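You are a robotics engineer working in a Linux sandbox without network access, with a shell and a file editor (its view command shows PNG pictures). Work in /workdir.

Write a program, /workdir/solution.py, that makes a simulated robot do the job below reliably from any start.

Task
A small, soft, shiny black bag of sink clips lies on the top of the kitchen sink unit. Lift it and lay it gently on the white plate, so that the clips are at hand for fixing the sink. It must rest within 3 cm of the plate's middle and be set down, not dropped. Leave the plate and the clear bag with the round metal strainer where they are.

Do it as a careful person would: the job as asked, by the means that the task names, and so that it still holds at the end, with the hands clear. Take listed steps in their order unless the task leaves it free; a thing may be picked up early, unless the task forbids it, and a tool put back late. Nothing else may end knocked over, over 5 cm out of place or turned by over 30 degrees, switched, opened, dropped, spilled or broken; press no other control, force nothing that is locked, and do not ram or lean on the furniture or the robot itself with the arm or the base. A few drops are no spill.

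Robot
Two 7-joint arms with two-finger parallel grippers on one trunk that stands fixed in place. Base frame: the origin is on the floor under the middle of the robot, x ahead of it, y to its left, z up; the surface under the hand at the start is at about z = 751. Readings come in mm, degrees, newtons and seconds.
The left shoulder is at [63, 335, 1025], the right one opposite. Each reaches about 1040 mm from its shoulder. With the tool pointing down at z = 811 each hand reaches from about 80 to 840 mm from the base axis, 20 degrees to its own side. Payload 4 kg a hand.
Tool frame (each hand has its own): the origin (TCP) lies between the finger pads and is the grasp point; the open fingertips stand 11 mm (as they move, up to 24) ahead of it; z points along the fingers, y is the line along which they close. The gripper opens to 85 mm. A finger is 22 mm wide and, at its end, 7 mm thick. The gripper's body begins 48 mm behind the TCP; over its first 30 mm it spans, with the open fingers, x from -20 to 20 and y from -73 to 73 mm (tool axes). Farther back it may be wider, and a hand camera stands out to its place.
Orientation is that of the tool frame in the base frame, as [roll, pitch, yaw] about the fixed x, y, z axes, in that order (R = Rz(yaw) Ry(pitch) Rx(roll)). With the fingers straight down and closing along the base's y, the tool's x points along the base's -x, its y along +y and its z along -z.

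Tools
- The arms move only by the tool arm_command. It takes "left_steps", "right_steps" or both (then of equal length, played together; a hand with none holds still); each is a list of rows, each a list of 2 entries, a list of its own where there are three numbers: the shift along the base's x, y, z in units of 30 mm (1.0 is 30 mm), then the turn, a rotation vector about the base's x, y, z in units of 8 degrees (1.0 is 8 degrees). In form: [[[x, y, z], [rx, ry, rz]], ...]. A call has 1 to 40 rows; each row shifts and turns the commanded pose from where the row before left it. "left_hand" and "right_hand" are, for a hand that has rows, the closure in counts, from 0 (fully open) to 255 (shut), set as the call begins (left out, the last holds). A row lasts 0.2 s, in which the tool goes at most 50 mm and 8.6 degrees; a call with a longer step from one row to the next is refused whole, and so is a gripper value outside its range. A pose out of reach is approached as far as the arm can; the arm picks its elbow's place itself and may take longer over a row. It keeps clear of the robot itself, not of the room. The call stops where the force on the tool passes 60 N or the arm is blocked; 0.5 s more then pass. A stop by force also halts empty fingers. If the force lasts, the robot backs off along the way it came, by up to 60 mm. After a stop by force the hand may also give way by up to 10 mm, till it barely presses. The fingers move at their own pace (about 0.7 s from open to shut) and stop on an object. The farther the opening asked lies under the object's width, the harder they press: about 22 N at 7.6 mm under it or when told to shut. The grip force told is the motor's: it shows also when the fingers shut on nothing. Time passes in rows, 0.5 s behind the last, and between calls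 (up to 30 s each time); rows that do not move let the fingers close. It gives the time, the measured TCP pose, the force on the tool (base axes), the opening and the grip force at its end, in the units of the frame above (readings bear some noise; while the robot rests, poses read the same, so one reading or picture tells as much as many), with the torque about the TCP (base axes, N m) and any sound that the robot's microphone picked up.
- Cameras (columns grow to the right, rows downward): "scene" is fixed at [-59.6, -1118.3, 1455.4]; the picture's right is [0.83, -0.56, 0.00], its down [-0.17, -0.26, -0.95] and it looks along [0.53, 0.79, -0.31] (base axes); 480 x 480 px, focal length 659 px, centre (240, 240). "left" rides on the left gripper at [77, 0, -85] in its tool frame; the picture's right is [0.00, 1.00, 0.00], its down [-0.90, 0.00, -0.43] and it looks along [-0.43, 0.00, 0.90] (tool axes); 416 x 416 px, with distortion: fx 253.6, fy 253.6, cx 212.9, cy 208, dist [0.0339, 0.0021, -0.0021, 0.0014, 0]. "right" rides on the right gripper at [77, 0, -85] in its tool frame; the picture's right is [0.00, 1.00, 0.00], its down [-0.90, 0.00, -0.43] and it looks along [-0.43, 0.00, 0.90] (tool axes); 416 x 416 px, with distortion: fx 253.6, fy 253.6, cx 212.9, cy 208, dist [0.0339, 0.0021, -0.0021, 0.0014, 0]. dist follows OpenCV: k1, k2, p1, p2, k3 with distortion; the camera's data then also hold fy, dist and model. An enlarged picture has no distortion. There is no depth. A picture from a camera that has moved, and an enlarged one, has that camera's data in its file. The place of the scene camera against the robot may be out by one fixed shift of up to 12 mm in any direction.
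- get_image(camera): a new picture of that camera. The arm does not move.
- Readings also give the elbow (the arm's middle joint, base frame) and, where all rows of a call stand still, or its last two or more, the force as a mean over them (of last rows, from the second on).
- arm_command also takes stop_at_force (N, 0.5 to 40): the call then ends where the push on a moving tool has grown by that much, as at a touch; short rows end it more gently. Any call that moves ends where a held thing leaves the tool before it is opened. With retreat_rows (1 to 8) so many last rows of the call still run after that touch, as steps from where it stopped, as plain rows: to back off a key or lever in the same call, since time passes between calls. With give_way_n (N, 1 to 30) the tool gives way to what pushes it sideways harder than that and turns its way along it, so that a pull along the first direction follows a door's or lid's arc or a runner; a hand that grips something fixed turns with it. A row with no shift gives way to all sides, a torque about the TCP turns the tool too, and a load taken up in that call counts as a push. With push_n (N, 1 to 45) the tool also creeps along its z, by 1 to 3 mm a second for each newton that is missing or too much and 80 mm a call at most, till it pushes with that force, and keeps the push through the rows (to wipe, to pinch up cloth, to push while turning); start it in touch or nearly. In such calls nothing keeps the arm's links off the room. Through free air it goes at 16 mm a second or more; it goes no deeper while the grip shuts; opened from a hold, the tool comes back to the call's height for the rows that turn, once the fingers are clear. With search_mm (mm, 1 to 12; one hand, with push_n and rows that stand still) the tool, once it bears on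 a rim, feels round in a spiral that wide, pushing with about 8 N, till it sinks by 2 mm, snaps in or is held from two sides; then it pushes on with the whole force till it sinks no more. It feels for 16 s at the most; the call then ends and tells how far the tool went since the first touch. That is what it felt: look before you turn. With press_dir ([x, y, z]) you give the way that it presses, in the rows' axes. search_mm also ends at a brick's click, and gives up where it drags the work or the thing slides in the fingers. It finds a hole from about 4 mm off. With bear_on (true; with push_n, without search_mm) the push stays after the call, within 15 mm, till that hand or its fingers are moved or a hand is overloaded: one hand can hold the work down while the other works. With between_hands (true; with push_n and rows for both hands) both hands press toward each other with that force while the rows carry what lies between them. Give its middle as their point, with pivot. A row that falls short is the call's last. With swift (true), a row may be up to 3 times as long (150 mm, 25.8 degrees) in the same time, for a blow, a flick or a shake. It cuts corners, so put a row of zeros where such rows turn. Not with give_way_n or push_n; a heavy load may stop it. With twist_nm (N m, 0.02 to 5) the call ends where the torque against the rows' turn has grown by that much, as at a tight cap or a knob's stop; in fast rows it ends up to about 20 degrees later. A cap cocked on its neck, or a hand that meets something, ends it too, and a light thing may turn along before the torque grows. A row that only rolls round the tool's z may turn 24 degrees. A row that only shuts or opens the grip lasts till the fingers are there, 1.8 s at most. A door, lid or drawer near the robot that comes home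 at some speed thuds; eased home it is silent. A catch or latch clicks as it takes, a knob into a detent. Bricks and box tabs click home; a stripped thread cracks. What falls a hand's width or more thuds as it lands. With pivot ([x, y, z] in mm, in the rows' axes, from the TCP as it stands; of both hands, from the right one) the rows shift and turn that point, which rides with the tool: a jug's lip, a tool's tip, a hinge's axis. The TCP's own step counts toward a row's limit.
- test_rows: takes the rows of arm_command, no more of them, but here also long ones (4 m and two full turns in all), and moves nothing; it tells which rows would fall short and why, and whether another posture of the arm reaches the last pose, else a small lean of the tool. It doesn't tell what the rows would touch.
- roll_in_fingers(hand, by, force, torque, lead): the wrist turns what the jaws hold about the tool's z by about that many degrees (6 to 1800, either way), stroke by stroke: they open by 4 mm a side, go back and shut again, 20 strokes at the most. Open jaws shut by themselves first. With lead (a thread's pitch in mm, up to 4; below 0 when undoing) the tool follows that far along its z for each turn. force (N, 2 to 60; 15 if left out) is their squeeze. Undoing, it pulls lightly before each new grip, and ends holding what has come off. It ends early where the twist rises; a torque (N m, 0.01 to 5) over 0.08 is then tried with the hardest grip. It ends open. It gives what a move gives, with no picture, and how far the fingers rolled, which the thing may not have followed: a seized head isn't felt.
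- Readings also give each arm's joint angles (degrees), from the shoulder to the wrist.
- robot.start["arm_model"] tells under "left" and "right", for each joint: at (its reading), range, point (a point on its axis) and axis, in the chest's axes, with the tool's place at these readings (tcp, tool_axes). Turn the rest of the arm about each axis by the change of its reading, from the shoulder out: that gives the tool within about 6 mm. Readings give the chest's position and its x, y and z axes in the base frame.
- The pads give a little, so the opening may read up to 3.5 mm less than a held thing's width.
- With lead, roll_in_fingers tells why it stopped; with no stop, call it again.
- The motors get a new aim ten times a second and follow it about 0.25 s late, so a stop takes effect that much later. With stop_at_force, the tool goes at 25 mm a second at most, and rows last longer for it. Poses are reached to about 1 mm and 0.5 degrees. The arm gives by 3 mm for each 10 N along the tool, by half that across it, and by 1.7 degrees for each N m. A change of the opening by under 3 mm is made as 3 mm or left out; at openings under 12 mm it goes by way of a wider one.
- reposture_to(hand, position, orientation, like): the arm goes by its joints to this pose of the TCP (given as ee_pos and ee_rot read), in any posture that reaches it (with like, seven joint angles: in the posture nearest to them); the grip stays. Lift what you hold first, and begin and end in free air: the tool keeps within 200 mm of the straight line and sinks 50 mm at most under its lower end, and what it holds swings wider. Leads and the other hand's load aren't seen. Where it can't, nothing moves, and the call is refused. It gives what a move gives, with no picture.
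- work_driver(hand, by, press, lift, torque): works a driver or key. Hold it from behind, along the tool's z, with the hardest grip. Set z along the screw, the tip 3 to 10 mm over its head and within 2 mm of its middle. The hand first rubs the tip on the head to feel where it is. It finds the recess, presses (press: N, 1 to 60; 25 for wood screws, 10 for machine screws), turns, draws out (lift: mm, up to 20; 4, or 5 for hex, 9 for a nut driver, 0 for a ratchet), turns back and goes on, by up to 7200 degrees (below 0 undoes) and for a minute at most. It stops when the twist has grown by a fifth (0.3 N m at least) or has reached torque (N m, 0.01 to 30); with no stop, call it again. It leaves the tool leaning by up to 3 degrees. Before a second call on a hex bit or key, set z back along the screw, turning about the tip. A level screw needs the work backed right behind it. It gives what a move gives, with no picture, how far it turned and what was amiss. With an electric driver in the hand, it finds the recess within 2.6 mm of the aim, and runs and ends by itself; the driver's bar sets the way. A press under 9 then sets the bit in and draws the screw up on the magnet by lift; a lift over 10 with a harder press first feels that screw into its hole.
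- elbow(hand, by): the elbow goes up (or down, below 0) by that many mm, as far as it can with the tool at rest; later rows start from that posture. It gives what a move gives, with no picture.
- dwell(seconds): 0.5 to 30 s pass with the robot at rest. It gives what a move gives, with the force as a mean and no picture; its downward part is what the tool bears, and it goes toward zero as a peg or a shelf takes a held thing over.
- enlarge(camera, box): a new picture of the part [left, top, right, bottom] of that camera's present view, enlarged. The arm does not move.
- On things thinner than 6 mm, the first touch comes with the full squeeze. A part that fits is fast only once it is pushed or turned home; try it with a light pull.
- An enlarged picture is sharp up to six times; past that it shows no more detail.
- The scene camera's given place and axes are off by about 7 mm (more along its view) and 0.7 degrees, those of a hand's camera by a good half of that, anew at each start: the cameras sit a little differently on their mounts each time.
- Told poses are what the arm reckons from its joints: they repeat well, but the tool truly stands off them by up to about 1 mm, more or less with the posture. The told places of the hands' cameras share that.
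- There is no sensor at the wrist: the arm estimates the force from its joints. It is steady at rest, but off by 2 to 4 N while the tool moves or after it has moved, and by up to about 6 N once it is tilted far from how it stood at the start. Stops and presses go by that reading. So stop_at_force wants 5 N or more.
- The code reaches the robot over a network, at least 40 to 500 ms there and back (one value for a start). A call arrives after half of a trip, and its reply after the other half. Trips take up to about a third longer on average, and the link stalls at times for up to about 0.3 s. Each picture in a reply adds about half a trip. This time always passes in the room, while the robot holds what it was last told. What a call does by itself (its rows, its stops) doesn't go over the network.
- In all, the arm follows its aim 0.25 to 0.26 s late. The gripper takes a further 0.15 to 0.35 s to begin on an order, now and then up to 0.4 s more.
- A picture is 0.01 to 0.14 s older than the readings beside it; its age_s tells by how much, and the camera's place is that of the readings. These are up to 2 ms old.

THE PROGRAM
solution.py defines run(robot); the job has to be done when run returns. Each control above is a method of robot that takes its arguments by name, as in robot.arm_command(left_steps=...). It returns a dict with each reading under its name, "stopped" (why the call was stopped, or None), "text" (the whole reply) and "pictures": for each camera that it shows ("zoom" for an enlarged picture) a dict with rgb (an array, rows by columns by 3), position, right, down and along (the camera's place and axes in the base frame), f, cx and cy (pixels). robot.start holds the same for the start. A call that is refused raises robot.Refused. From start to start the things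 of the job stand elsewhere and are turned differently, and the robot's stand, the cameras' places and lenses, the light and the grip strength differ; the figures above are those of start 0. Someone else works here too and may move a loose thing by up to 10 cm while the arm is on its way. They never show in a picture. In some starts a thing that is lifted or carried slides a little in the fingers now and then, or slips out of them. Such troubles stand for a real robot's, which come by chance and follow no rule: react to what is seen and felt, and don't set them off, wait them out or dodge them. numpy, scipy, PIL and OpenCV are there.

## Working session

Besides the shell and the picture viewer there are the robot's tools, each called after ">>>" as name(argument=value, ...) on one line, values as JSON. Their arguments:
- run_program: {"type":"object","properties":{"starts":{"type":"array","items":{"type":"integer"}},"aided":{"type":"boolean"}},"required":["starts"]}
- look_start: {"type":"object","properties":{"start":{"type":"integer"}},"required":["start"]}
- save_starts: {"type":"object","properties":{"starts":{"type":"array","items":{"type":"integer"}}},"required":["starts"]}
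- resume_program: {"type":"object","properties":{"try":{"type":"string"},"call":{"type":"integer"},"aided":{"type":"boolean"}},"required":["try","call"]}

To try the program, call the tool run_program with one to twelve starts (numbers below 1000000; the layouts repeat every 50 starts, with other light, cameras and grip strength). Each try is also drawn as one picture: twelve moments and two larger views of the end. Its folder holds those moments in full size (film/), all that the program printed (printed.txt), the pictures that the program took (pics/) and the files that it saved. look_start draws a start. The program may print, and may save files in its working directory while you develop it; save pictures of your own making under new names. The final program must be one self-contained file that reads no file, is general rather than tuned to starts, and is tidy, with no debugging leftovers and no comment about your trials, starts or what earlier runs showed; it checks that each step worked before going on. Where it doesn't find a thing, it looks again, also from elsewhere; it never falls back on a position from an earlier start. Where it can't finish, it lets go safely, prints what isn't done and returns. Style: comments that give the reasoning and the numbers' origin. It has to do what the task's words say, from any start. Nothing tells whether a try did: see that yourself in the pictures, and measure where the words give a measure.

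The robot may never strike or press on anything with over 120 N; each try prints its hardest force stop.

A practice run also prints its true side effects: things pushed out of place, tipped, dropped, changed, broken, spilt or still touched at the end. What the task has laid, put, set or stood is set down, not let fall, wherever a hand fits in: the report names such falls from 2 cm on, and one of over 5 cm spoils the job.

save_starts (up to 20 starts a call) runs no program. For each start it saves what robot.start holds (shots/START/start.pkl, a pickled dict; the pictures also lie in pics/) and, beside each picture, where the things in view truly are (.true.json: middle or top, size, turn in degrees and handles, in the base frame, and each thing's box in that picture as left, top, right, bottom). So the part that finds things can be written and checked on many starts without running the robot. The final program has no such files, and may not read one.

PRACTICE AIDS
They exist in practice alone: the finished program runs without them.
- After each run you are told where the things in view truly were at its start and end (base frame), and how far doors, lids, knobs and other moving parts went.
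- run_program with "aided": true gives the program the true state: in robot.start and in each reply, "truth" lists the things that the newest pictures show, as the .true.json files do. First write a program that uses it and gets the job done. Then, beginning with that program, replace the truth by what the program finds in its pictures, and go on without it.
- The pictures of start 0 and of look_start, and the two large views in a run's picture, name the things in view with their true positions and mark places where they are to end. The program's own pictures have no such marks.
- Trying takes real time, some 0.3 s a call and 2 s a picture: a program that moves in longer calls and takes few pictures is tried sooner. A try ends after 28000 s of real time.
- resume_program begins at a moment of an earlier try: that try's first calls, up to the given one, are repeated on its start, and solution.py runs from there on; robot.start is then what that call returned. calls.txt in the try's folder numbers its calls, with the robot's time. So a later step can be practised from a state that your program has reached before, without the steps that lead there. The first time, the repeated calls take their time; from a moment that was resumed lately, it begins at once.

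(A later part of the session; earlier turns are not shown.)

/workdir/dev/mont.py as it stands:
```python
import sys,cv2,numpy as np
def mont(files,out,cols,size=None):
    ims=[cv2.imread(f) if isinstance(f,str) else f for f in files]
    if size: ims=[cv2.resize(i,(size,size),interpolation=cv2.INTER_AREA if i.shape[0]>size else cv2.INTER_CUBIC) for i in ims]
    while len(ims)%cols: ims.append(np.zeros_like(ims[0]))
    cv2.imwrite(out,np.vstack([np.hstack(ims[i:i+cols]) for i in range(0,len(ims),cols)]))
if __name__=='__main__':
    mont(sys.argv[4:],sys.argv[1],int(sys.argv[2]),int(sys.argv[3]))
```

View /workdir/dev/m1.png

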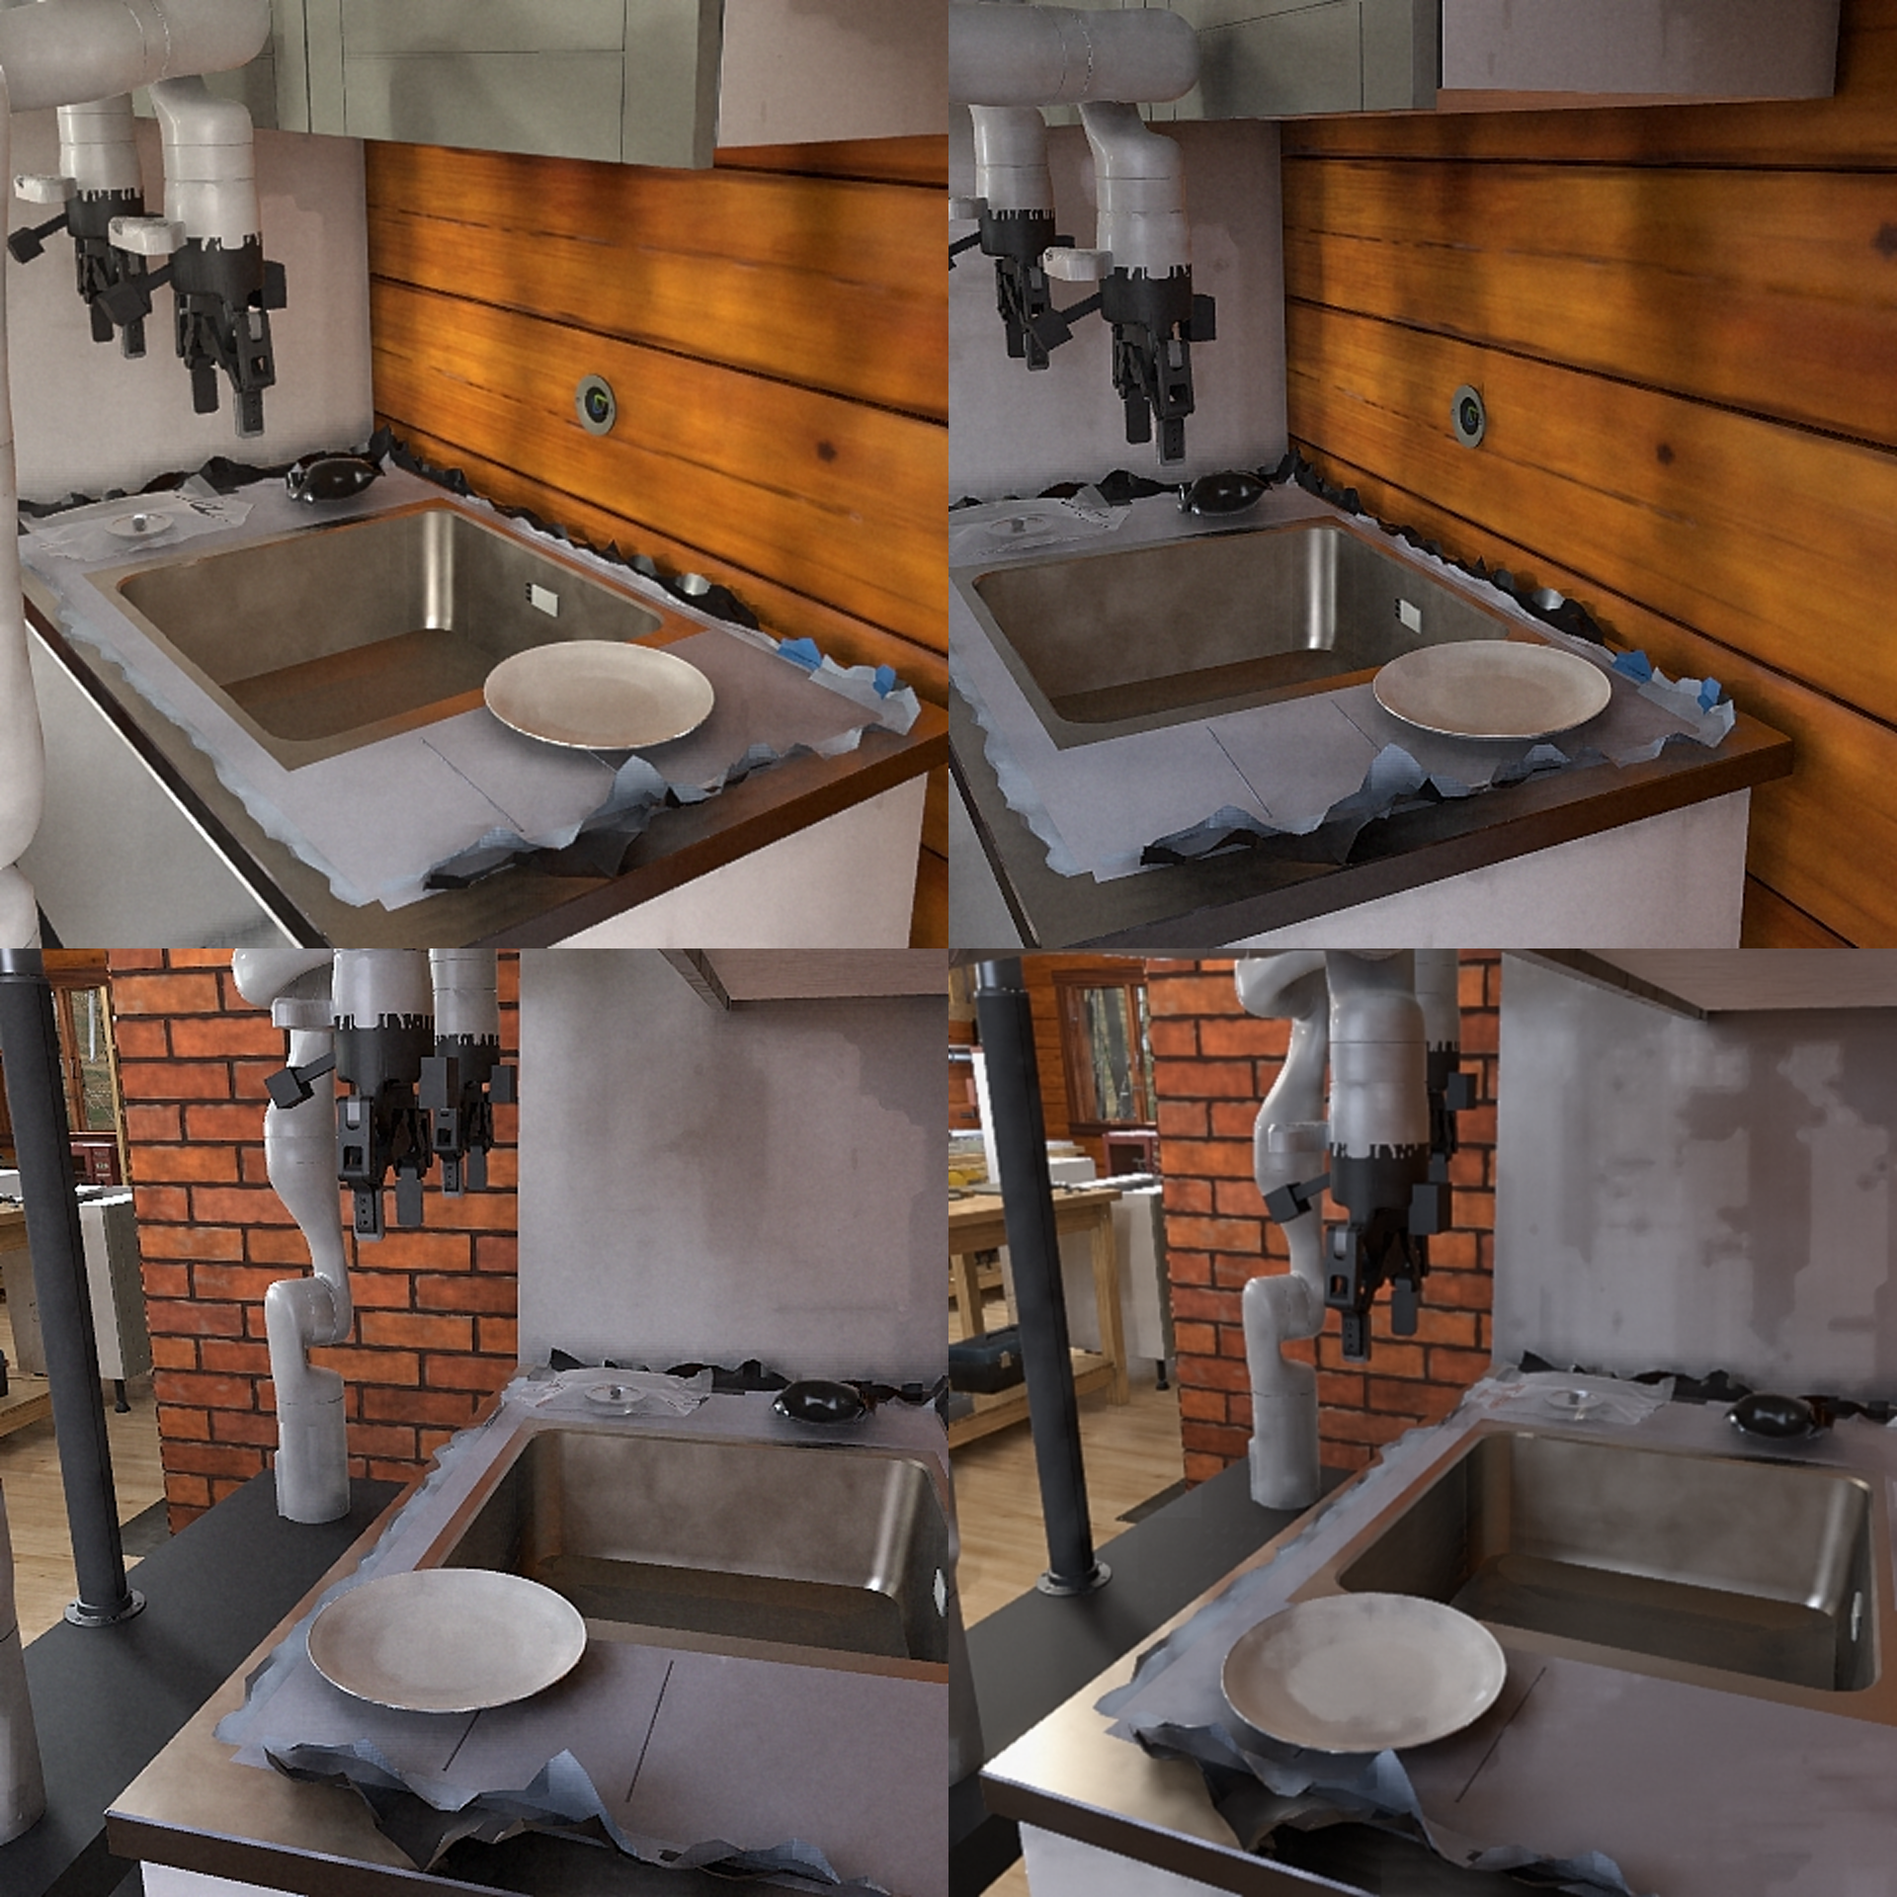

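View /workdir/dev/m2.png

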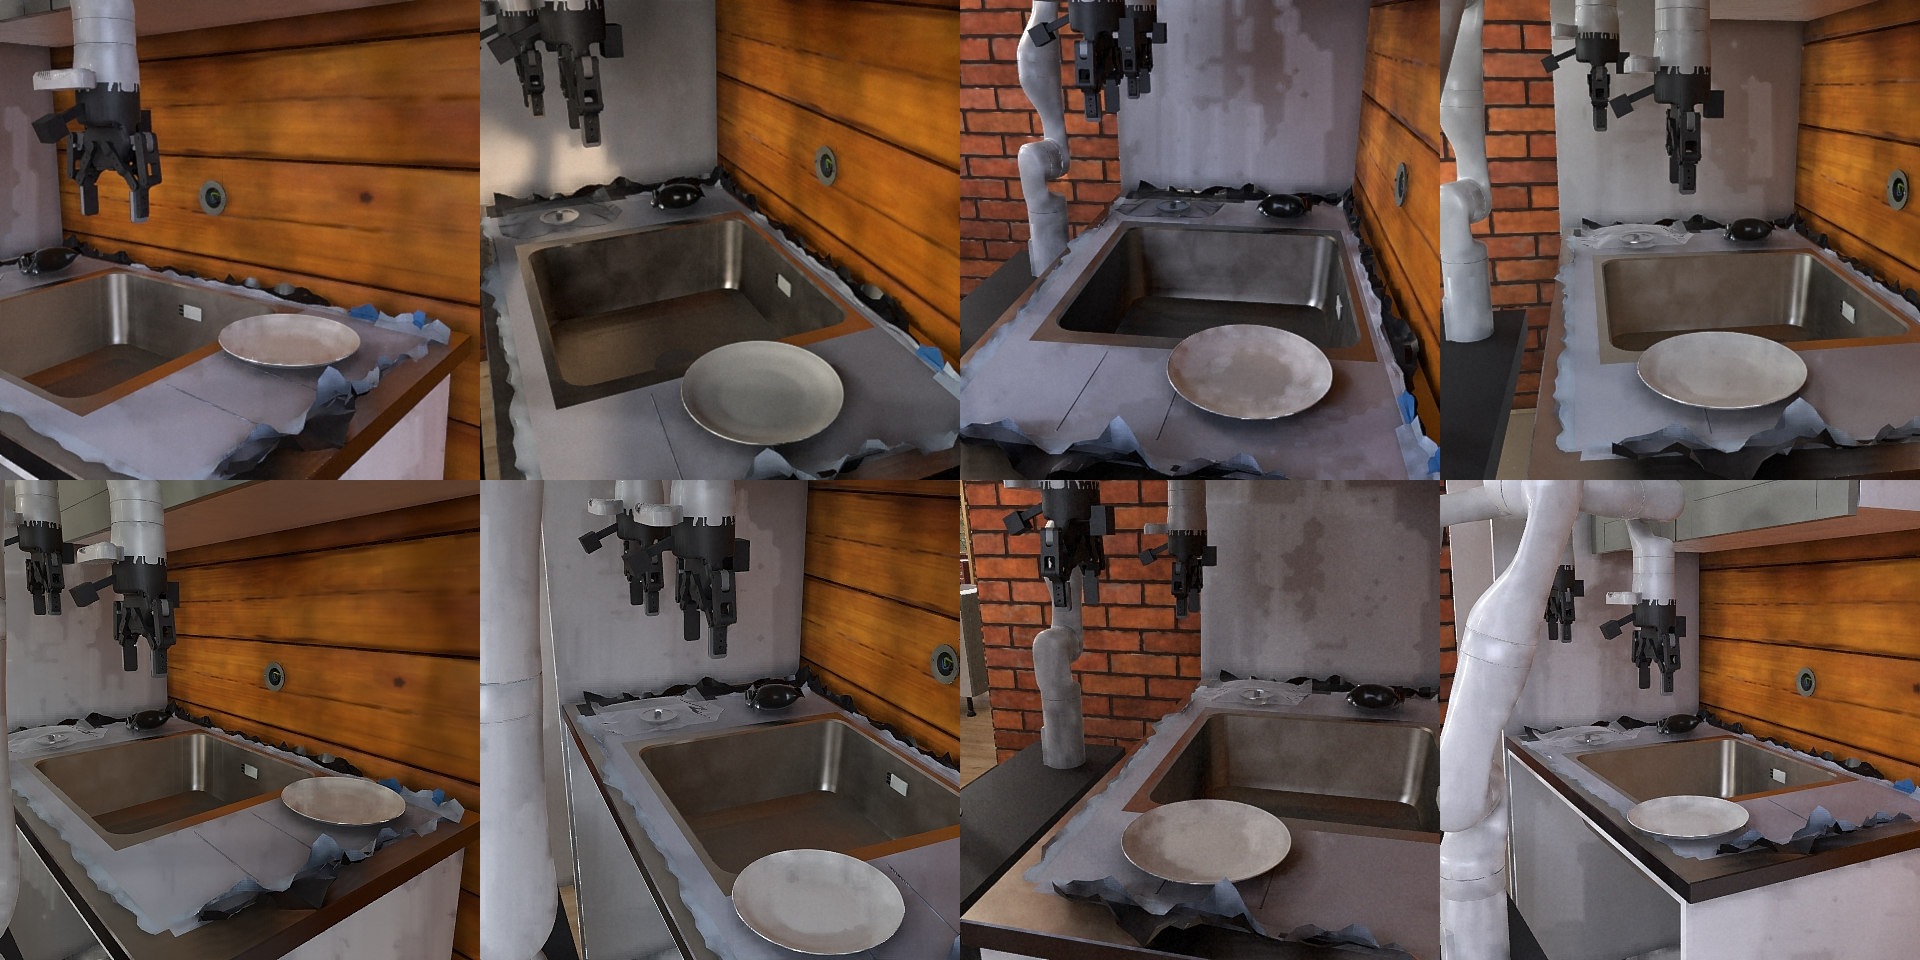

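```bash
cd /workdir; cat > dev/geo.py <<'E'
import pickle,json,numpy as np
def load(n):
    s=pickle.load(open(f'/workdir/shots/{n}/start.pkl','rb'));t={}
    for c in ['scene','left','right']:
        for x in json.load(open(f'/workdir/shots/{n}/pics/000_{c}.true.json'))['things']: t[x['name']]=x
    return s,t
def ray(n,u,v,sc=2):
    s,t=load(n);p=s['pictures']['scene'];off=np.array(t['sink clip pack']['centre'])-[674,297,947]
    d=p['along']+p['right']*(u/sc-p['cx'])/p['f']+p['down']*(v/sc-p['cy'])/p['f']
    return p['position']-off,d/np.linalg.norm(d)
def tri(rs):
    A=sum(np.eye(3)-np.outer(d,d) for o,d in rs);b=sum((np.eye(3)-np.outer(d,d))@o for o,d in rs)
    return np.linalg.solve(A,b).round()
def pl(r,ax,val):
    o,d=r;return (o+d*(val-o[ax])/d[ax]).round()
if __name__=='__main__':
    print('door r',tri([ray(0,703,169),ray(5,472,113),ray(19,1843-1440,517-480,1)]))
    print('door l',tri([ray(3,738,61),ray(7,760,73),ray(19,1591-1440,553-480,1),ray(15,1678-1440,20,1)]))
    print('wall corner foot',tri([ray(0,378,440),ray(13,717-480,175,1),ray(14,1351-960,195,1),ray(15,1795-1440,215,1),ray(17,800-480,680-480,1)]))
    print('socket',tri([ray(0,603,409),ray(13,826-480,165,1),ray(14,1401-960,185,1),ray(15,1897-1440,190,1),ray(12,213,198,1)]))
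    for y in (430,450,470):
      print(y,pl(ray(3,738,61),1,y),pl(ray(7,760,73),1,y),pl(ray(3,525,200),1,y),pl(ray(0,370,142),1,y))
    print('front counter corner',pl(ray(3,107,875),2,917),pl(ray(7,33,835),2,917),pl(ray(5,853,750),2,917))
    print('sink',[pl(ray(0,*p),2,917) for p in [(110,590),(290,757),(690,625),(440,510)]])
E
python3 dev/geo.py
```

```text
door r [ 520. -505. 1391.]
door l [ 523.  490. 1392.]
wall corner foot [840. 483. 915.]
socket [ 860.    8. 1077.]
430 [ 520.  430. 1390.] [ 533.  430. 1364.] [ 261.  430. 1226.] [ 806.  430. 1344.]
450 [ 519.  450. 1391.] [ 530.  450. 1365.] [ 256.  450. 1225.] [ 817.  450. 1343.]
470 [ 518.  470. 1393.] [ 527.  470. 1366.] [ 251.  470. 1223.] [ 829.  470. 1341.]
front counter corner [ 265. -537.  917.] [ 279. -563.  917.] [ 833. -553.  917.]
sink [array([332., 165., 917.]), array([ 336., -254.,  917.]), array([ 778., -241.,  917.]), array([757., 188., 917.])]
```

```bash
cd /workdir; cat > dev/lib.py <<'E'
import numpy as np, pickle, cv2
from scipy.spatial.transform import Rotation as Rot
def frame(heading,tilt,roll=0):
    # camera on the far/top side
    base=Rot.from_matrix(np.array([[1,0,0],[0,-1,0],[0,0,-1.]]))
    return Rot.from_euler('z',heading,degrees=True)*Rot.from_euler('y',-tilt,degrees=True)*base*Rot.from_euler('z',roll,degrees=True)
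class R:
    def __init__(s,robot): s.r=robot; s.s=robot.start; s.log=[]; s.n=0
    def pose(s,h): return np.array(s.s[h+'_ee_pos']),Rot.from_euler('xyz',s.s[h+'_ee_rot'],degrees=True)
    def rows(s,h,p,r=None,mm=40,deg=8,rv=None):
        p0,r0=s.pose(h); d=np.array(p,float)-p0
        if rv is None: rv=np.zeros(3) if r is None else (r*r0.inv()).as_rotvec(degrees=True)
        rv=np.array(rv,float)
        n=int(max(1,np.ceil(np.linalg.norm(d)/mm),np.ceil(np.linalg.norm(rv)/deg)))
        return [[(d/n/30).tolist(),(rv/n/8).tolist()]]*n
    def rep(s,h,tag=''):
        t=s.s
        print(tag,'t',t['clock'],'stop',t['stopped'],{k[len(h)+1:]:v for k,v in t.items() if k.startswith(h+'_')},list(t.get('pictures',{})))
        for x in t.get('truth',[]) or []:
            if x['name']=='sink clip pack': print('    ',{k:v for k,v in x.items() if k!='box'})
    def go(s,h,p,r=None,mm=40,deg=8,rv=None,tag='',**k):
        rows=s.rows(h,p,r,mm,deg,rv)
        for i in range(0,len(rows),40):
            s.s=s.r.arm_command(**{h+'_steps':rows[i:i+40]},**k)
            if s.s['stopped']: break
        s.rep(h,tag); return s.s
    def grip(s,h,c,n=5,tag='grip'):
        s.s=s.r.arm_command(**{h+'_steps':[[[0,0,0],[0,0,0]]]*n,h+'_hand':c}); s.rep(h,tag); return s.s
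    def keep(s,name,rep):
        pickle.dump(rep,open(name+'.pkl','wb'))
    def pic(s,c,name):
        o=s.r.get_image(camera=c); s.keep(name,o); return o
    def zoom(s,c,box,name):
        o=s.r.enlarge(camera=c,box=[int(b) for b in box]); s.keep(name,o); return o
def proj(p,X):
    d=np.array(X,float)-p['position']; z=d@p['along']
    return np.array([p['cx']+p['f']*(d@p['right'])/z,p['cy']+p['f']*(d@p['down'])/z])
def truth(s,name):
    for x in s['truth']:
        if x['name']==name: return x
E
cat > dev/e1.py <<'E'
def run(robot):
    r=R(robot); b=np.array(truth(robot.start,'sink clip pack')['centre'])
    print(robot.start['truth'])
    r.go('left',[330,200,1130])
    for sg in (1,-1):
        print(robot.test_rows(left_steps=r.rows('left',[330,200,1130],rv=[0,0,180*sg]))['text'])
    r.go('left',[330,200,1130],rv=[0,0,180],deg=20)
    print(r.s['text'])
    r.go('left',[450,b[1]-30,1070],frame(0,45))
    r.pic('left','a'); r.pic('scene','as')
    r.go('left',[b[0]-60,b[1],1060],frame(0,45))
    o=r.pic('left','b'); c=proj(o['pictures']['left'],b)
    z=r.zoom('left',[c[0]-90,c[1]-90,c[0]+90,c[1]+90],'bz'); print(z['text'],z['pictures']['zoom']['rgb'].shape)
    o=r.pic('scene','bs'); c=proj(o['pictures']['scene'],b)
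    r.zoom('scene',[c[0]-45,c[1]-45,c[0]+45,c[1]+45],'bsz')
    r.go('left',[b[0],b[1],1030],frame(0,30))
    o=r.pic('left','c'); c=proj(o['pictures']['left'],b)
    r.zoom('left',[c[0]-110,c[1]-110,c[0]+110,c[1]+110],'cz')
    r.pic('scene','cs')
E
cat dev/lib.py dev/e1.py > solution.py
```

```text
(no output)
```

>>> run_program(starts=[3], aided=true)

```text
start 3: the program ran to its end; ended at 12 s after 16 calls; force stops 0; side effects: none; picture: runs/002_start3/film.png
truly, at the start (base frame, mm): sink clip pack middle [724.0, 347.0, 947.0]; side plate middle [443.0, -272.0, 927.0], turned -87.0 degrees; strainer kit bag middle [470.0, 370.0, 935.0]; bagged sink strainer middle [470.0, 370.0, 928.0], turned -90.0 degrees
truly, at the end (base frame, mm): sink clip pack middle [724.0, 347.0, 947.0]; side plate middle [443.0, -272.0, 927.0], turned -87.0 degrees; strainer kit bag middle [470.0, 370.0, 935.0]; bagged sink strainer middle [470.0, 370.0, 928.0], turned -90.0 degrees
 'grip_force': 0.1, 'joint angles': [29.7, -2.2, 4.2, 93.2, 0.1, 88.9, -25.6], 'elbow': [48.9, 343.1, 1444.9]} []
     {'name': 'sink clip pack', 'centre': [724.0, 347.0, 947.0], 'corners': [[789.0, 387.0, 946.0], [680.0, 405.0, 947.0], [659.0, 321.0, 935.0], [765.0, 288.0, 961.0]], 'top_z': 978.0}
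clock: 5.2
left_ee_pos: [330.0, 200.6, 1130.3]
left_ee_rot: [179.9, -0.1, 0.1]
left_force: [1.2, -0.3, 0.0]
left_moment: [0.05, 0.09, -0.17]
left_gripper_width: 85.2
left_grip_force: 0.1
left_joint angles: [29.7, -2.2, 4.2, 93.2, 0.1, 88.9, -25.6]
left_elbow: [48.9, 343.1, 1444.9]
right_ee_pos: [355.4, -124.2, 1209.1]
right_ee_rot: [180.0, 0.0, -180.0]
right_force: [-0.5, -0.3, -0.2]
right_moment: [0.09, -0.13, 0.04]
right_gripper_width: 85.2
right_grip_force: 0.0
right_joint angles: [32.2, 7.7, -3.0, 68.2, 0.4, 104.2, 144.9]
right_elbow: [110.0, -305.0, 1442.0]
left joints allow a turn about the tool's z of: [200.0, -150.0]
chest position: [0.1, -0.0, 1024.7]
chest axes: [[1.0, 0.0, 0.0], [0.0, 1.0, 0.0], [0.0, 0.0, 1.0]]
 t 7.1 stop None {'ee_pos': [449.9, 316.8, 1070.0], 'ee_rot': [179.9, -44.7, 0.1], 'force': [-0.9, 2.7, 0.7], 'moment': [-0.33, -0.08, -0.09], 'gripper_width': 85.2, 'grip_force': 0.0, 'joint angles': [31.5, -16.7, 19.9, 132.1, 34.6, 22.6, -37.4], 'elbow': [-38.3, 397.1, 1428.0]} []
     {'name': 'sink clip pack', 'centre': [724.0, 347.0, 947.0], 'corners': [[789.0, 387.0, 946.0], [680.0, 405.0, 947.0], [659.0, 321.0, 935.0], [765.0, 288.0, 961.0]], 'top_z': 978.0}
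 t 10.4 stop None {'ee_pos': [664.8, 347.1, 1059.5], 'ee_rot': [-179.8, -44.8, -0.1], 'force': [0.0, 1.8, 0.8], 'moment': [-0.25, 0.14, 0.09], 'gripper_width': 85.2, 'grip_force': 0.0, 'joint angles': [27.7, 17.3, 39.3, 104.5, -43.6, 21.7, 41.1], 'elbow': [176.9, 276.1, 1424.8]} []
     {'name': 'sink clip pack', 'centre': [724.0, 347.0, 947.0], 'corners': [[789.0, 387.0, 946.0], [680.0, 405.0, 947.0], [659.0, 321.0, 935.0], [765.0, 288.0, 961.0]], 'top_z': 978.0}
2.32 times; it has an f, cx and cy of its own (416, 416, 3)
 t 12.0 stop None {'ee_pos': [723.0, 346.8, 1029.9], 'ee_rot': [-179.9, -30.2, 0.0], 'force': [0.2, 1.4, 0.6], 'moment': [-0.14, 0.11, -0.08], 'gripper_width': 85.2, 'grip_force': 0.1, 'joint angles': [18.4, 31.8, 34.5, 78.7, -29.4, 46.4, 22.5], 'elbow': [275.0, 265.2, 1381.0]} []
     {'name': 'sink clip pack', 'centre': [724.0, 347.0, 947.0], 'corners': [[789.0, 387.0, 946.0], [680.0, 405.0, 947.0], [659.0, 321.0, 935.0], [765.0, 288.0, 961.0]], 'top_z': 978.0}
```

```bash
cd /workdir; ls -R runs/002_start3 | head -60; cat runs/002_start3/calls.txt | cut -c1-200; head -c 3500 runs/002_start3/printed.txt
```

```text
runs/002_start3:
a.pkl
as.pkl
b.pkl
bs.pkl
bsz.pkl
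bz.pkl
c.pkl
calls.txt
cs.pkl
cz.pkl
film
film.png
pics
printed.txt
solution.py

runs/002_start3/film:
00_0s.png
01_0s.png
02_5s.png
03_5s.png
04_7s.png
05_7s.png
06_11s.png
07_11s.png
08_12s.png
09_12s.png
10_12s.png
11_12s.png

runs/002_start3/pics:
000_left.json
000_left.png
000_right.json
000_right.png
000_scene.json
000_scene.png
007_left.json
007_left.png
008_scene.json
008_scene.png
010_left.json
010_left.png
011_zoom.json
011_zoom.png
012_scene.json
012_scene.png
013_zoom.json
013_zoom.png
015_left.json
015_left.png
016_zoom.json
016_zoom.png
017_scene.json
017_scene.png
1 1.2 s arm_command
2 1.3 s test_rows
3 1.4 s test_rows
4 5.2 s arm_command
5 7.1 s arm_command
6 7.2 s get_image
7 7.4 s get_image
8 10.4 s arm_command
9 10.5 s get_image
10 10.6 s enlarge
11 10.8 s get_image
12 10.9 s enlarge
13 12.0 s arm_command
14 12.1 s get_image
15 12.2 s enlarge
16 12.4 s get_image
[{'name': 'sink clip pack', 'centre': [724.0, 347.0, 947.0], 'corners': [[789.0, 387.0, 946.0], [680.0, 405.0, 947.0], [659.0, 321.0, 935.0], [765.0, 288.0, 961.0]], 'top_z': 978.0}, {'name': 'side plate', 'centre': [443.0, -272.0, 927.0], 'size': [200.0, 197.0, 20.0], 'yaw': -87.0, 'tilt': 0, 'foot_top_z': [917.0, 937.0]}, {'name': 'strainer kit bag', 'centre': [470.0, 370.0, 935.0], 'corners': [[587.0, 288.0, 957.0], [584.0, 461.0, 950.0], [349.0, 452.0, 949.0], [354.0, 279.0, 947.0]], 'top_z': 957.0}, {'name': 'bagged sink strainer', 'centre': [470.0, 370.0, 928.0], 'size': [76.0, 72.0, 19.0], 'yaw': -90.0, 'tilt': 0, 'foot_top_z': [918.0, 938.0]}]
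 t 1.2 stop None {'ee_pos': [330.3, 200.3, 1129.9], 'ee_rot': [179.9, 0.0, -180.0], 'force': [0.0, 0.4, 0.6], 'moment': [0.03, 0.02, 0.05], 'gripper_width': 85.2, 'grip_force': 0.0, 'joint angles': [37.3, -2.3, 11.3, 93.3, 0.5, 89.0, 154.0], 'elbow': [51.0, 344.0, 1445.2]} []
     {'name': 'sink clip pack', 'centre': [724.0, 347.0, 947.0], 'corners': [[789.0, 387.0, 946.0], [680.0, 405.0, 947.0], [659.0, 321.0, 935.0], [765.0, 288.0, 961.0]], 'top_z': 978.0}
every row is in reach
left hand would fall short: row 12, 13, 14, 15, 16, 17, 18, 19, 20, 21, 22, 23 (row 12: joint 6, 7 at its end (1 is at the shoulder); short by 2.0 mm and 4.0 degrees; another posture of the arm reaches the last pose)
 t 5.2 stop None {'ee_pos': [330.0, 200.6, 1130.3], 'ee_rot': [179.9, -0.1, 0.1], 'force': [1.2, -0.3, 0.0], 'moment': [0.05, 0.09, -0.17], 'gripper_width': 85.2, 'grip_force': 0.1, 'joint angles': [29.7, -2.2, 4.2, 93.2, 0.1, 88.9, -25.6], 'elbow': [48.9, 343.1, 1444.9]} []
     {'name': 'sink clip pack', 'centre': [724.0, 347.0, 947.0], 'corners': [[789.0, 387.0, 946.0], [680.0, 405.0, 947.0], [659.0, 321.0, 935.0], [765.0, 288.0, 961.0]], 'top_z': 978.0}
clock: 5.2
left_ee_pos: [330.0, 200.6, 1130.3]
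left_ee_rot: [179.9, -0.1, 0.1]
left_force: [1.2, -0.3, 0.0]
left_moment: [0.05, 0.09, -0.17]
left_gripper_width: 85.2
left_grip_force: 0.1
left_joint angles: [29.7, -2.2, 4.2, 93.2, 0.1, 88.9, -25.6]
left_elbow: [48.9, 343.1, 1444.9]
right_ee_pos: [355.4, -124.2, 1209.1]
right_ee_rot: [180.0, 0.0, -180.0]
right_force: [-0.5, -0.3, -0.2]
right_moment: [0.09, -0.13, 0.04]
right_gripper_width: 85.2
right_grip_force: 0.0
right_joint angles: [32.2, 7.7, -3.0, 68.2, 0.4, 104.2, 144.9]
right_elbow: [110.0, -305.0, 1442.0]
left joints allow a turn about the tool's z of: [200.0, -150.0]
chest position: [0.1, -0.0, 1024.7]
chest axes: [[1.0, 0.0, 0.0], [0.0, 1.0, 0.0], [0.0, 0.0, 1.0]]
 t 7.1 stop None {'ee_pos': [449.9, 316.8, 1070.0], 'ee_rot': [179.9, -44.7, 0.1], 'force': [-0.9, 2.7, 0.7], 'moment': [-0.33, -0.08, -0.09], 'gripper_width': 85.2, 'grip_force': 0.0, 'joint angles': [31.5, -16.7, 19.9, 132.1, 34.6, 22.6, -37.4], 'elbow': [-38.3, 397.1, 1428.0]} []
     {'name': 'sink clip pack', 'centre': [724.0, 347.0, 947.0], 'corners': [[789.0, 387.0, 946.0], [680.0, 405.0, 947.0], [659.0, 321.0, 935.0], [765.0, 288.0, 961.0]], 'top_z': 978.0}
 t 10.4 stop None {'ee_pos': [664.8, 347.1, 1059.5], 'ee_rot': [-179.8, -44.8, -0.1], 'force': [0.0, 1.8, 0.8], 'moment': [-0.25, 0.14, 0.09], 'gripper_width': 85.2, 'grip_force': 0.0, 'joint angles': [27.7, 17.3, 39.3, 104.5, -43.6, 21.7, 41.1], 'elbow': [176.9, 276.1, 1424.8]} []
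     {'name': 'sink clip pack', 'centre': [724.0, 347.0, 947.0], 'corners': [[789.0, 387.0, 946.0], [680.0, 405.0, 947.0], [659.0, 321.0, 935.0], [765.0, 288.0, 961.0]], 'top_z': 978.0}
2.32
```

View /workdir/runs/002_start3/film.png

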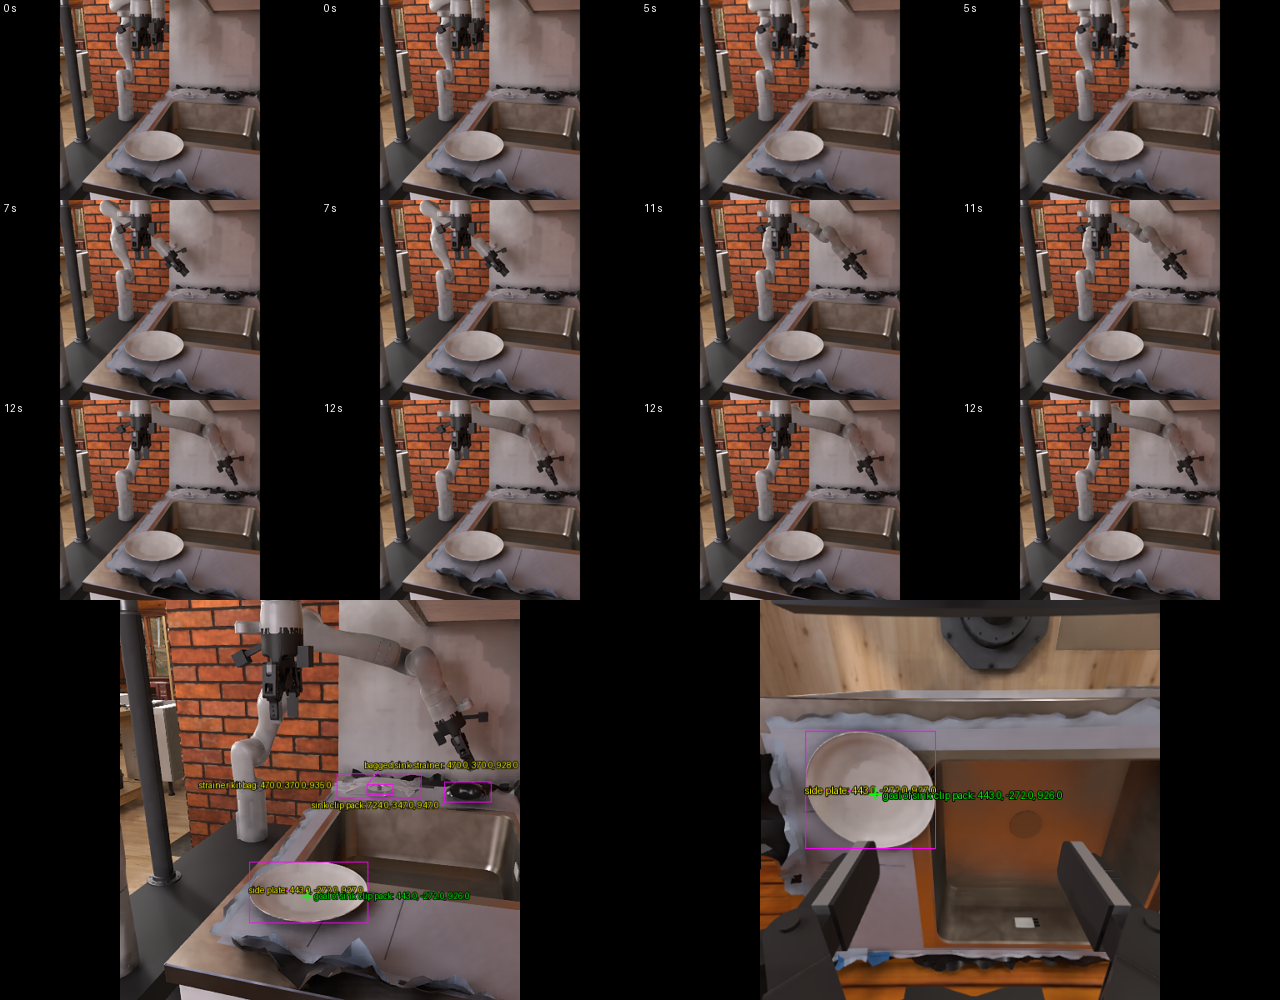

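```bash
cd /workdir; P=runs/002_start3/pics; python3 dev/mont.py dev/m1.png 3 520 $P/007_left.png $P/010_left.png $P/011_zoom.png $P/013_zoom.png $P/015_left.png $P/016_zoom.png
```

```text
(no output)
```

View /workdir/dev/m1.png

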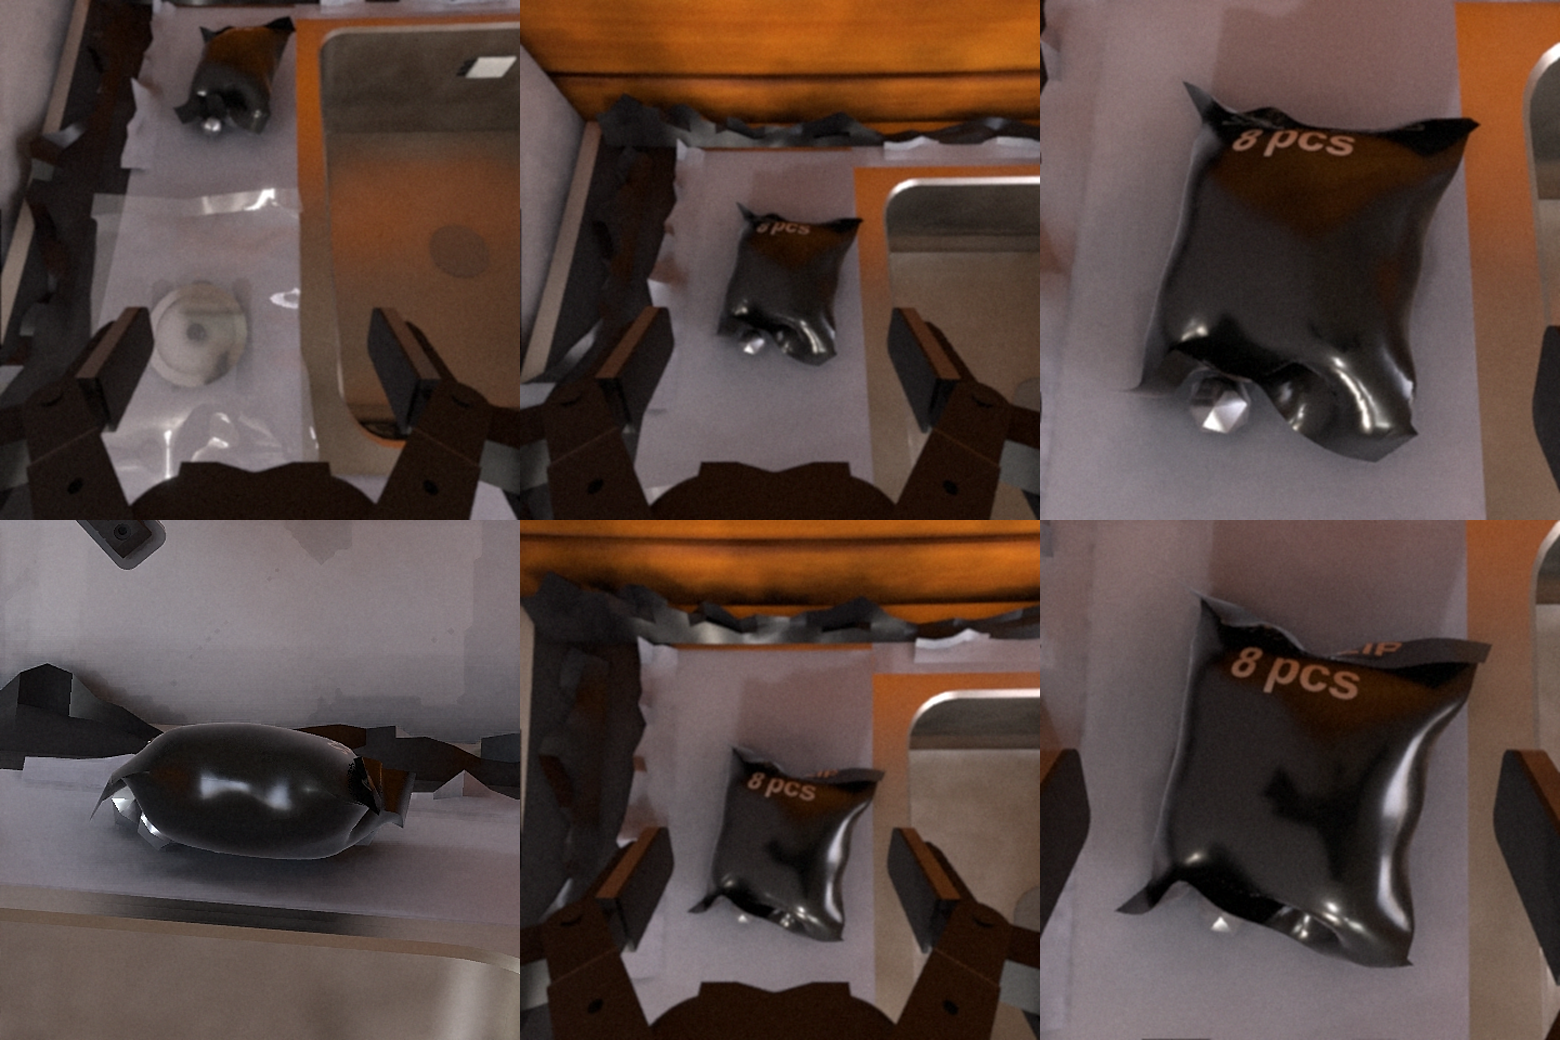

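```bash
cd /workdir; cat > dev/rect.py <<'E'
import numpy as np,cv2,pickle,json,sys
def projN(p,X):
    d=X-p['position']; z=d@p['along']; x=d@p['right']/z; y=d@p['down']/z
    if 'dist' in p:
        k1,k2,p1,p2,k3=p['dist']; r=x*x+y*y; g=1+r*(k1+r*(k2+r*k3))
        x,y=x*g+2*p1*x*y+p2*(r+2*x*x),y*g+p1*(r+2*y*y)+2*p2*x*y
    return np.stack([p['cx']+p['f']*x,p['cy']+p.get('fy',p['f'])*y],-1)
def top(p,c,z,half=100,res=.4,grid=20):
    a=np.arange(half,-half,-res); X=np.stack([c[0]+a[:,None]+0*a,c[1]+a[None]+0*a[:,None],np.full((len(a),)*2,z)],-1)
    uv=(projN(p,X)-.5).astype(np.float32); im=cv2.remap(p['rgb'],uv[...,0],uv[...,1],cv2.INTER_LINEAR)[...,::-1].copy()
    for g in np.arange(-half,half,grid):
        for h in np.arange(-half,half,grid):
            cv2.circle(im,(int((half-g)/res),int((half-h)/res)),3 if g==h==0 else 1,(0,255,0),-1)
    return im
def pic(f):
    p={k:np.array(v) if isinstance(v,list) else v for k,v in json.load(open(f[:-4]+'.json')).items()}
    p['rgb']=cv2.imread(f)[...,::-1].copy(); return p
E
python3 - <<'E'
import sys; sys.path.insert(0,'dev')
from rect import *
P='runs/002_start3/pics/'
cv2.imwrite('dev/m1.png',np.hstack([top(pic(P+f),[724,347],947,grid=10) for f in ['007_left.png','011_zoom.png','016_zoom.png']]))
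E
```

```text
(no output)
```

View /workdir/dev/m1.png

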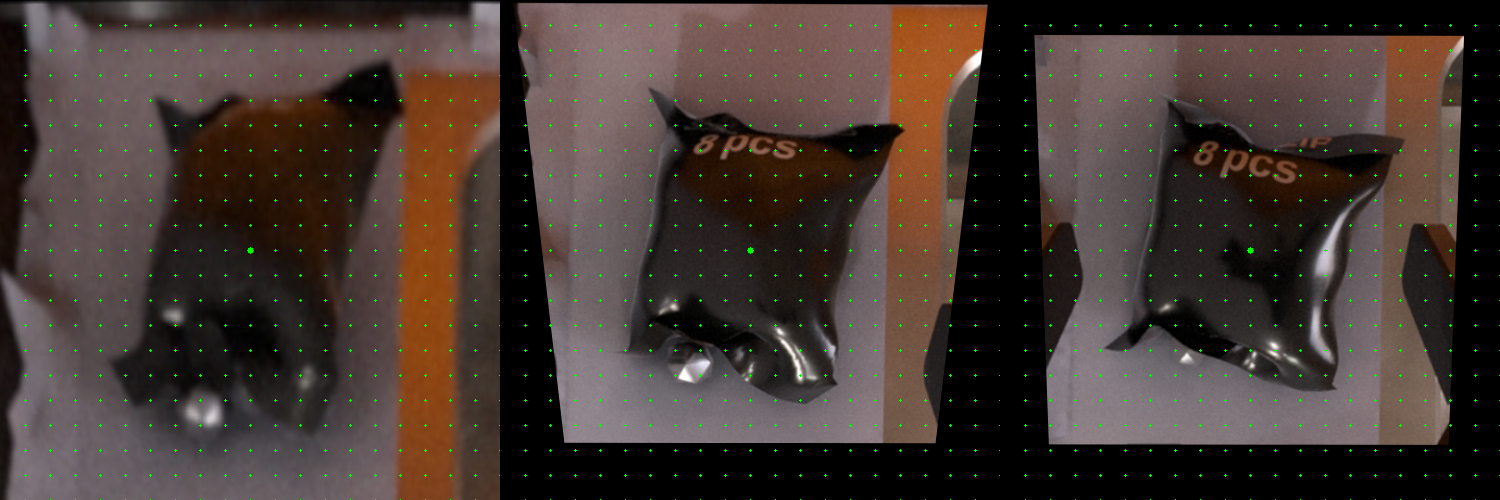

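```bash
cd /workdir; cat > dev/e2.py <<'E'
def run(robot):
    r=R(robot); b=np.array(truth(robot.start,'sink clip pack')['centre']); pl=np.array(truth(robot.start,'side plate')['centre'])
    def side(X,name,w=45):
        c=proj(robot.start['pictures']['scene'],X); r.zoom('scene',[c[0]-w,c[1]-w,c[0]+w,c[1]+w],name)
    r.go('right',[300,-480,1200])
    r.go('left',[330,200,1130])
    r.go('left',[330,200,1130],rv=[0,0,180],deg=20)
    r.go('left',[480,b[1]-30,1070],frame(-9,35))
    F=frame(-9,35); z=F.apply([0,0,1])
    r.go('left',b-z*100,F); r.pic('left','a')
    r.go('left',b-z*50,F,mm=15); r.pic('left','a')
    r.go('left',b+[0,0,0],F,mm=5,stop_at_force=15); r.pic('left','a'); side(b,'s')
    r.grip('left',100); r.pic('left','a'); side(b,'s')
    r.grip('left',255); r.pic('left','a'); side(b,'s')
    r.go('left',b+[0,0,40],F,mm=8); r.pic('left','a'); side(b+[0,0,20],'s')
    r.s=robot.dwell(seconds=3); r.rep('left','dwell')
    h=np.degrees(np.arctan2(pl[1]-335,pl[0]-63))
    r.go('left',pl+[0,0,70],frame(h,35),mm=25); r.pic('left','a'); side(pl+[0,0,30],'s',90)
    r.go('left',pl+[0,0,25],frame(h,35),mm=5,stop_at_force=6); r.pic('left','a'); side(pl+[0,0,30],'s',90)
    r.grip('left',0); r.pic('left','a'); side(pl+[0,0,30],'s',90)
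    r.go('left',pl+[0,0,140],frame(h,35),mm=10); r.pic('left','a'); side(pl+[0,0,30],'s',90)
E
cat dev/lib.py dev/e2.py > solution.py
```

```text
(no output)
```

>>> run_program(starts=[3], aided=true)

```text
start 3: the program ran to its end; ended at 45 s after 33 calls; force stops 0; side effects: none; picture: runs/003_start3/film.png
truly, at the start (base frame, mm): sink clip pack middle [724.0, 347.0, 947.0]; side plate middle [443.0, -272.0, 927.0], turned -87.0 degrees; strainer kit bag middle [470.0, 370.0, 935.0]; bagged sink strainer middle [470.0, 370.0, 928.0], turned -90.0 degrees
truly, at the end (base frame, mm): sink clip pack middle [443.0, -273.0, 949.0]; side plate middle [443.0, -272.0, 927.0], turned -87.0 degrees
'mean force': [-1.02, 1.53, -1.03], 'moment': [-0.13, 0.06, 0.02], 'gripper_width': 26.4, 'grip_force': 25.6, 'joint angles': [10.7, 32.5, 25.9, 88.7, -43.6, 34.6, 47.3], 'elbow': [286.0, 293.0, 1378.0]} []
     {'name': 'sink clip pack', 'centre': [729.0, 350.0, 966.0], 'corners': [[773.0, 395.0, 982.0], [686.0, 394.0, 981.0], [680.0, 319.0, 971.0], [756.0, 294.0, 967.0]], 'top_z': 1005.0}
 t 35.5 stop None {'ee_pos': [442.9, -271.4, 998.3], 'ee_rot': [-179.8, -35.3, -57.9], 'force': [-2.8, 1.0, -2.3], 'moment': [-0.23, -0.28, 0.16], 'gripper_width': 26.4, 'grip_force': 24.9, 'joint angles': [70.8, 36.2, 23.8, 77.4, -26.4, 35.2, 19.3], 'elbow': [148.1, 95.1, 1363.0]} []
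     {'name': 'sink clip pack', 'centre': [450.0, -274.0, 988.0], 'corners': [[512.0, -278.0, 1006.0], [455.0, -214.0, 1004.0], [400.0, -236.0, 1002.0], [424.0, -331.0, 990.0]], 'top_z': 1028.0}
 t 38.0 stop stopped in row 9 (left hand): the force on the tool changed by as much as was asked; the commanded pose now lies on the row's line, as far along as the tool got {'ee_pos': [443.2, -272.3, 972.1], 'ee_rot': [-179.6, -35.0, -58.0], 'force': [-2.3, 1.3, 1.8], 'moment': [0.04, -0.39, 0.31], 'gripper_width': 26.4, 'grip_force': 26.2, 'joint angles': [70.1, 37.8, 22.2, 79.3, -26.9, 31.9, 20.2], 'elbow': [153.9, 87.7, 1356.3]} []
     {'name': 'sink clip pack', 'centre': [450.0, -274.0, 963.0], 'corners': [[512.0, -278.0, 982.0], [456.0, -214.0, 980.0], [400.0, -236.0, 976.0], [424.0, -332.0, 964.0]], 'top_z': 1002.0}
grip t 41.3 stop None {'ee_pos': [443.0, -272.3, 971.8], 'ee_rot': [-179.6, -34.9, -58.0], 'force': [-2.6, 1.3, -1.3], 'mean force': [-2.49, 1.22, -0.72], 'moment': [-0.22, -0.22, 0.29], 'gripper_width': 85.2, 'grip_force': 0.0, 'joint angles': [70.1, 37.8, 22.2, 79.2, -26.8, 32.1, 20.0], 'elbow': [153.9, 87.7, 1356.3]} []
     {'name': 'sink clip pack', 'centre': [443.0, -274.0, 948.0], 'corners': [[510.0, -302.0, 961.0], [457.0, -200.0, 954.0], [384.0, -249.0, 949.0], [433.0, -342.0, 957.0]], 'top_z': 976.0}
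 t 44.2 stop None {'ee_pos': [443.6, -271.6, 1065.4], 'ee_rot': [179.8, -34.8, -57.7], 'force': [-2.3, 1.9, -1.3], 'moment': [-0.35, -0.39, 0.29], 'gripper_width': 85.2, 'grip_force': 0.1, 'joint angles': [70.7, 33.7, 25.2, 68.7, -22.4, 46.4, 14.7], 'elbow': [143.0, 108.8, 1373.0]} []
     {'name': 'sink clip pack', 'centre': [443.0, -273.0, 949.0], 'corners': [[510.0, -301.0, 961.0], [457.0, -200.0, 953.0], [384.0, -248.0, 950.0], [433.0, -342.0, 958.0]], 'top_z': 976.0}
```

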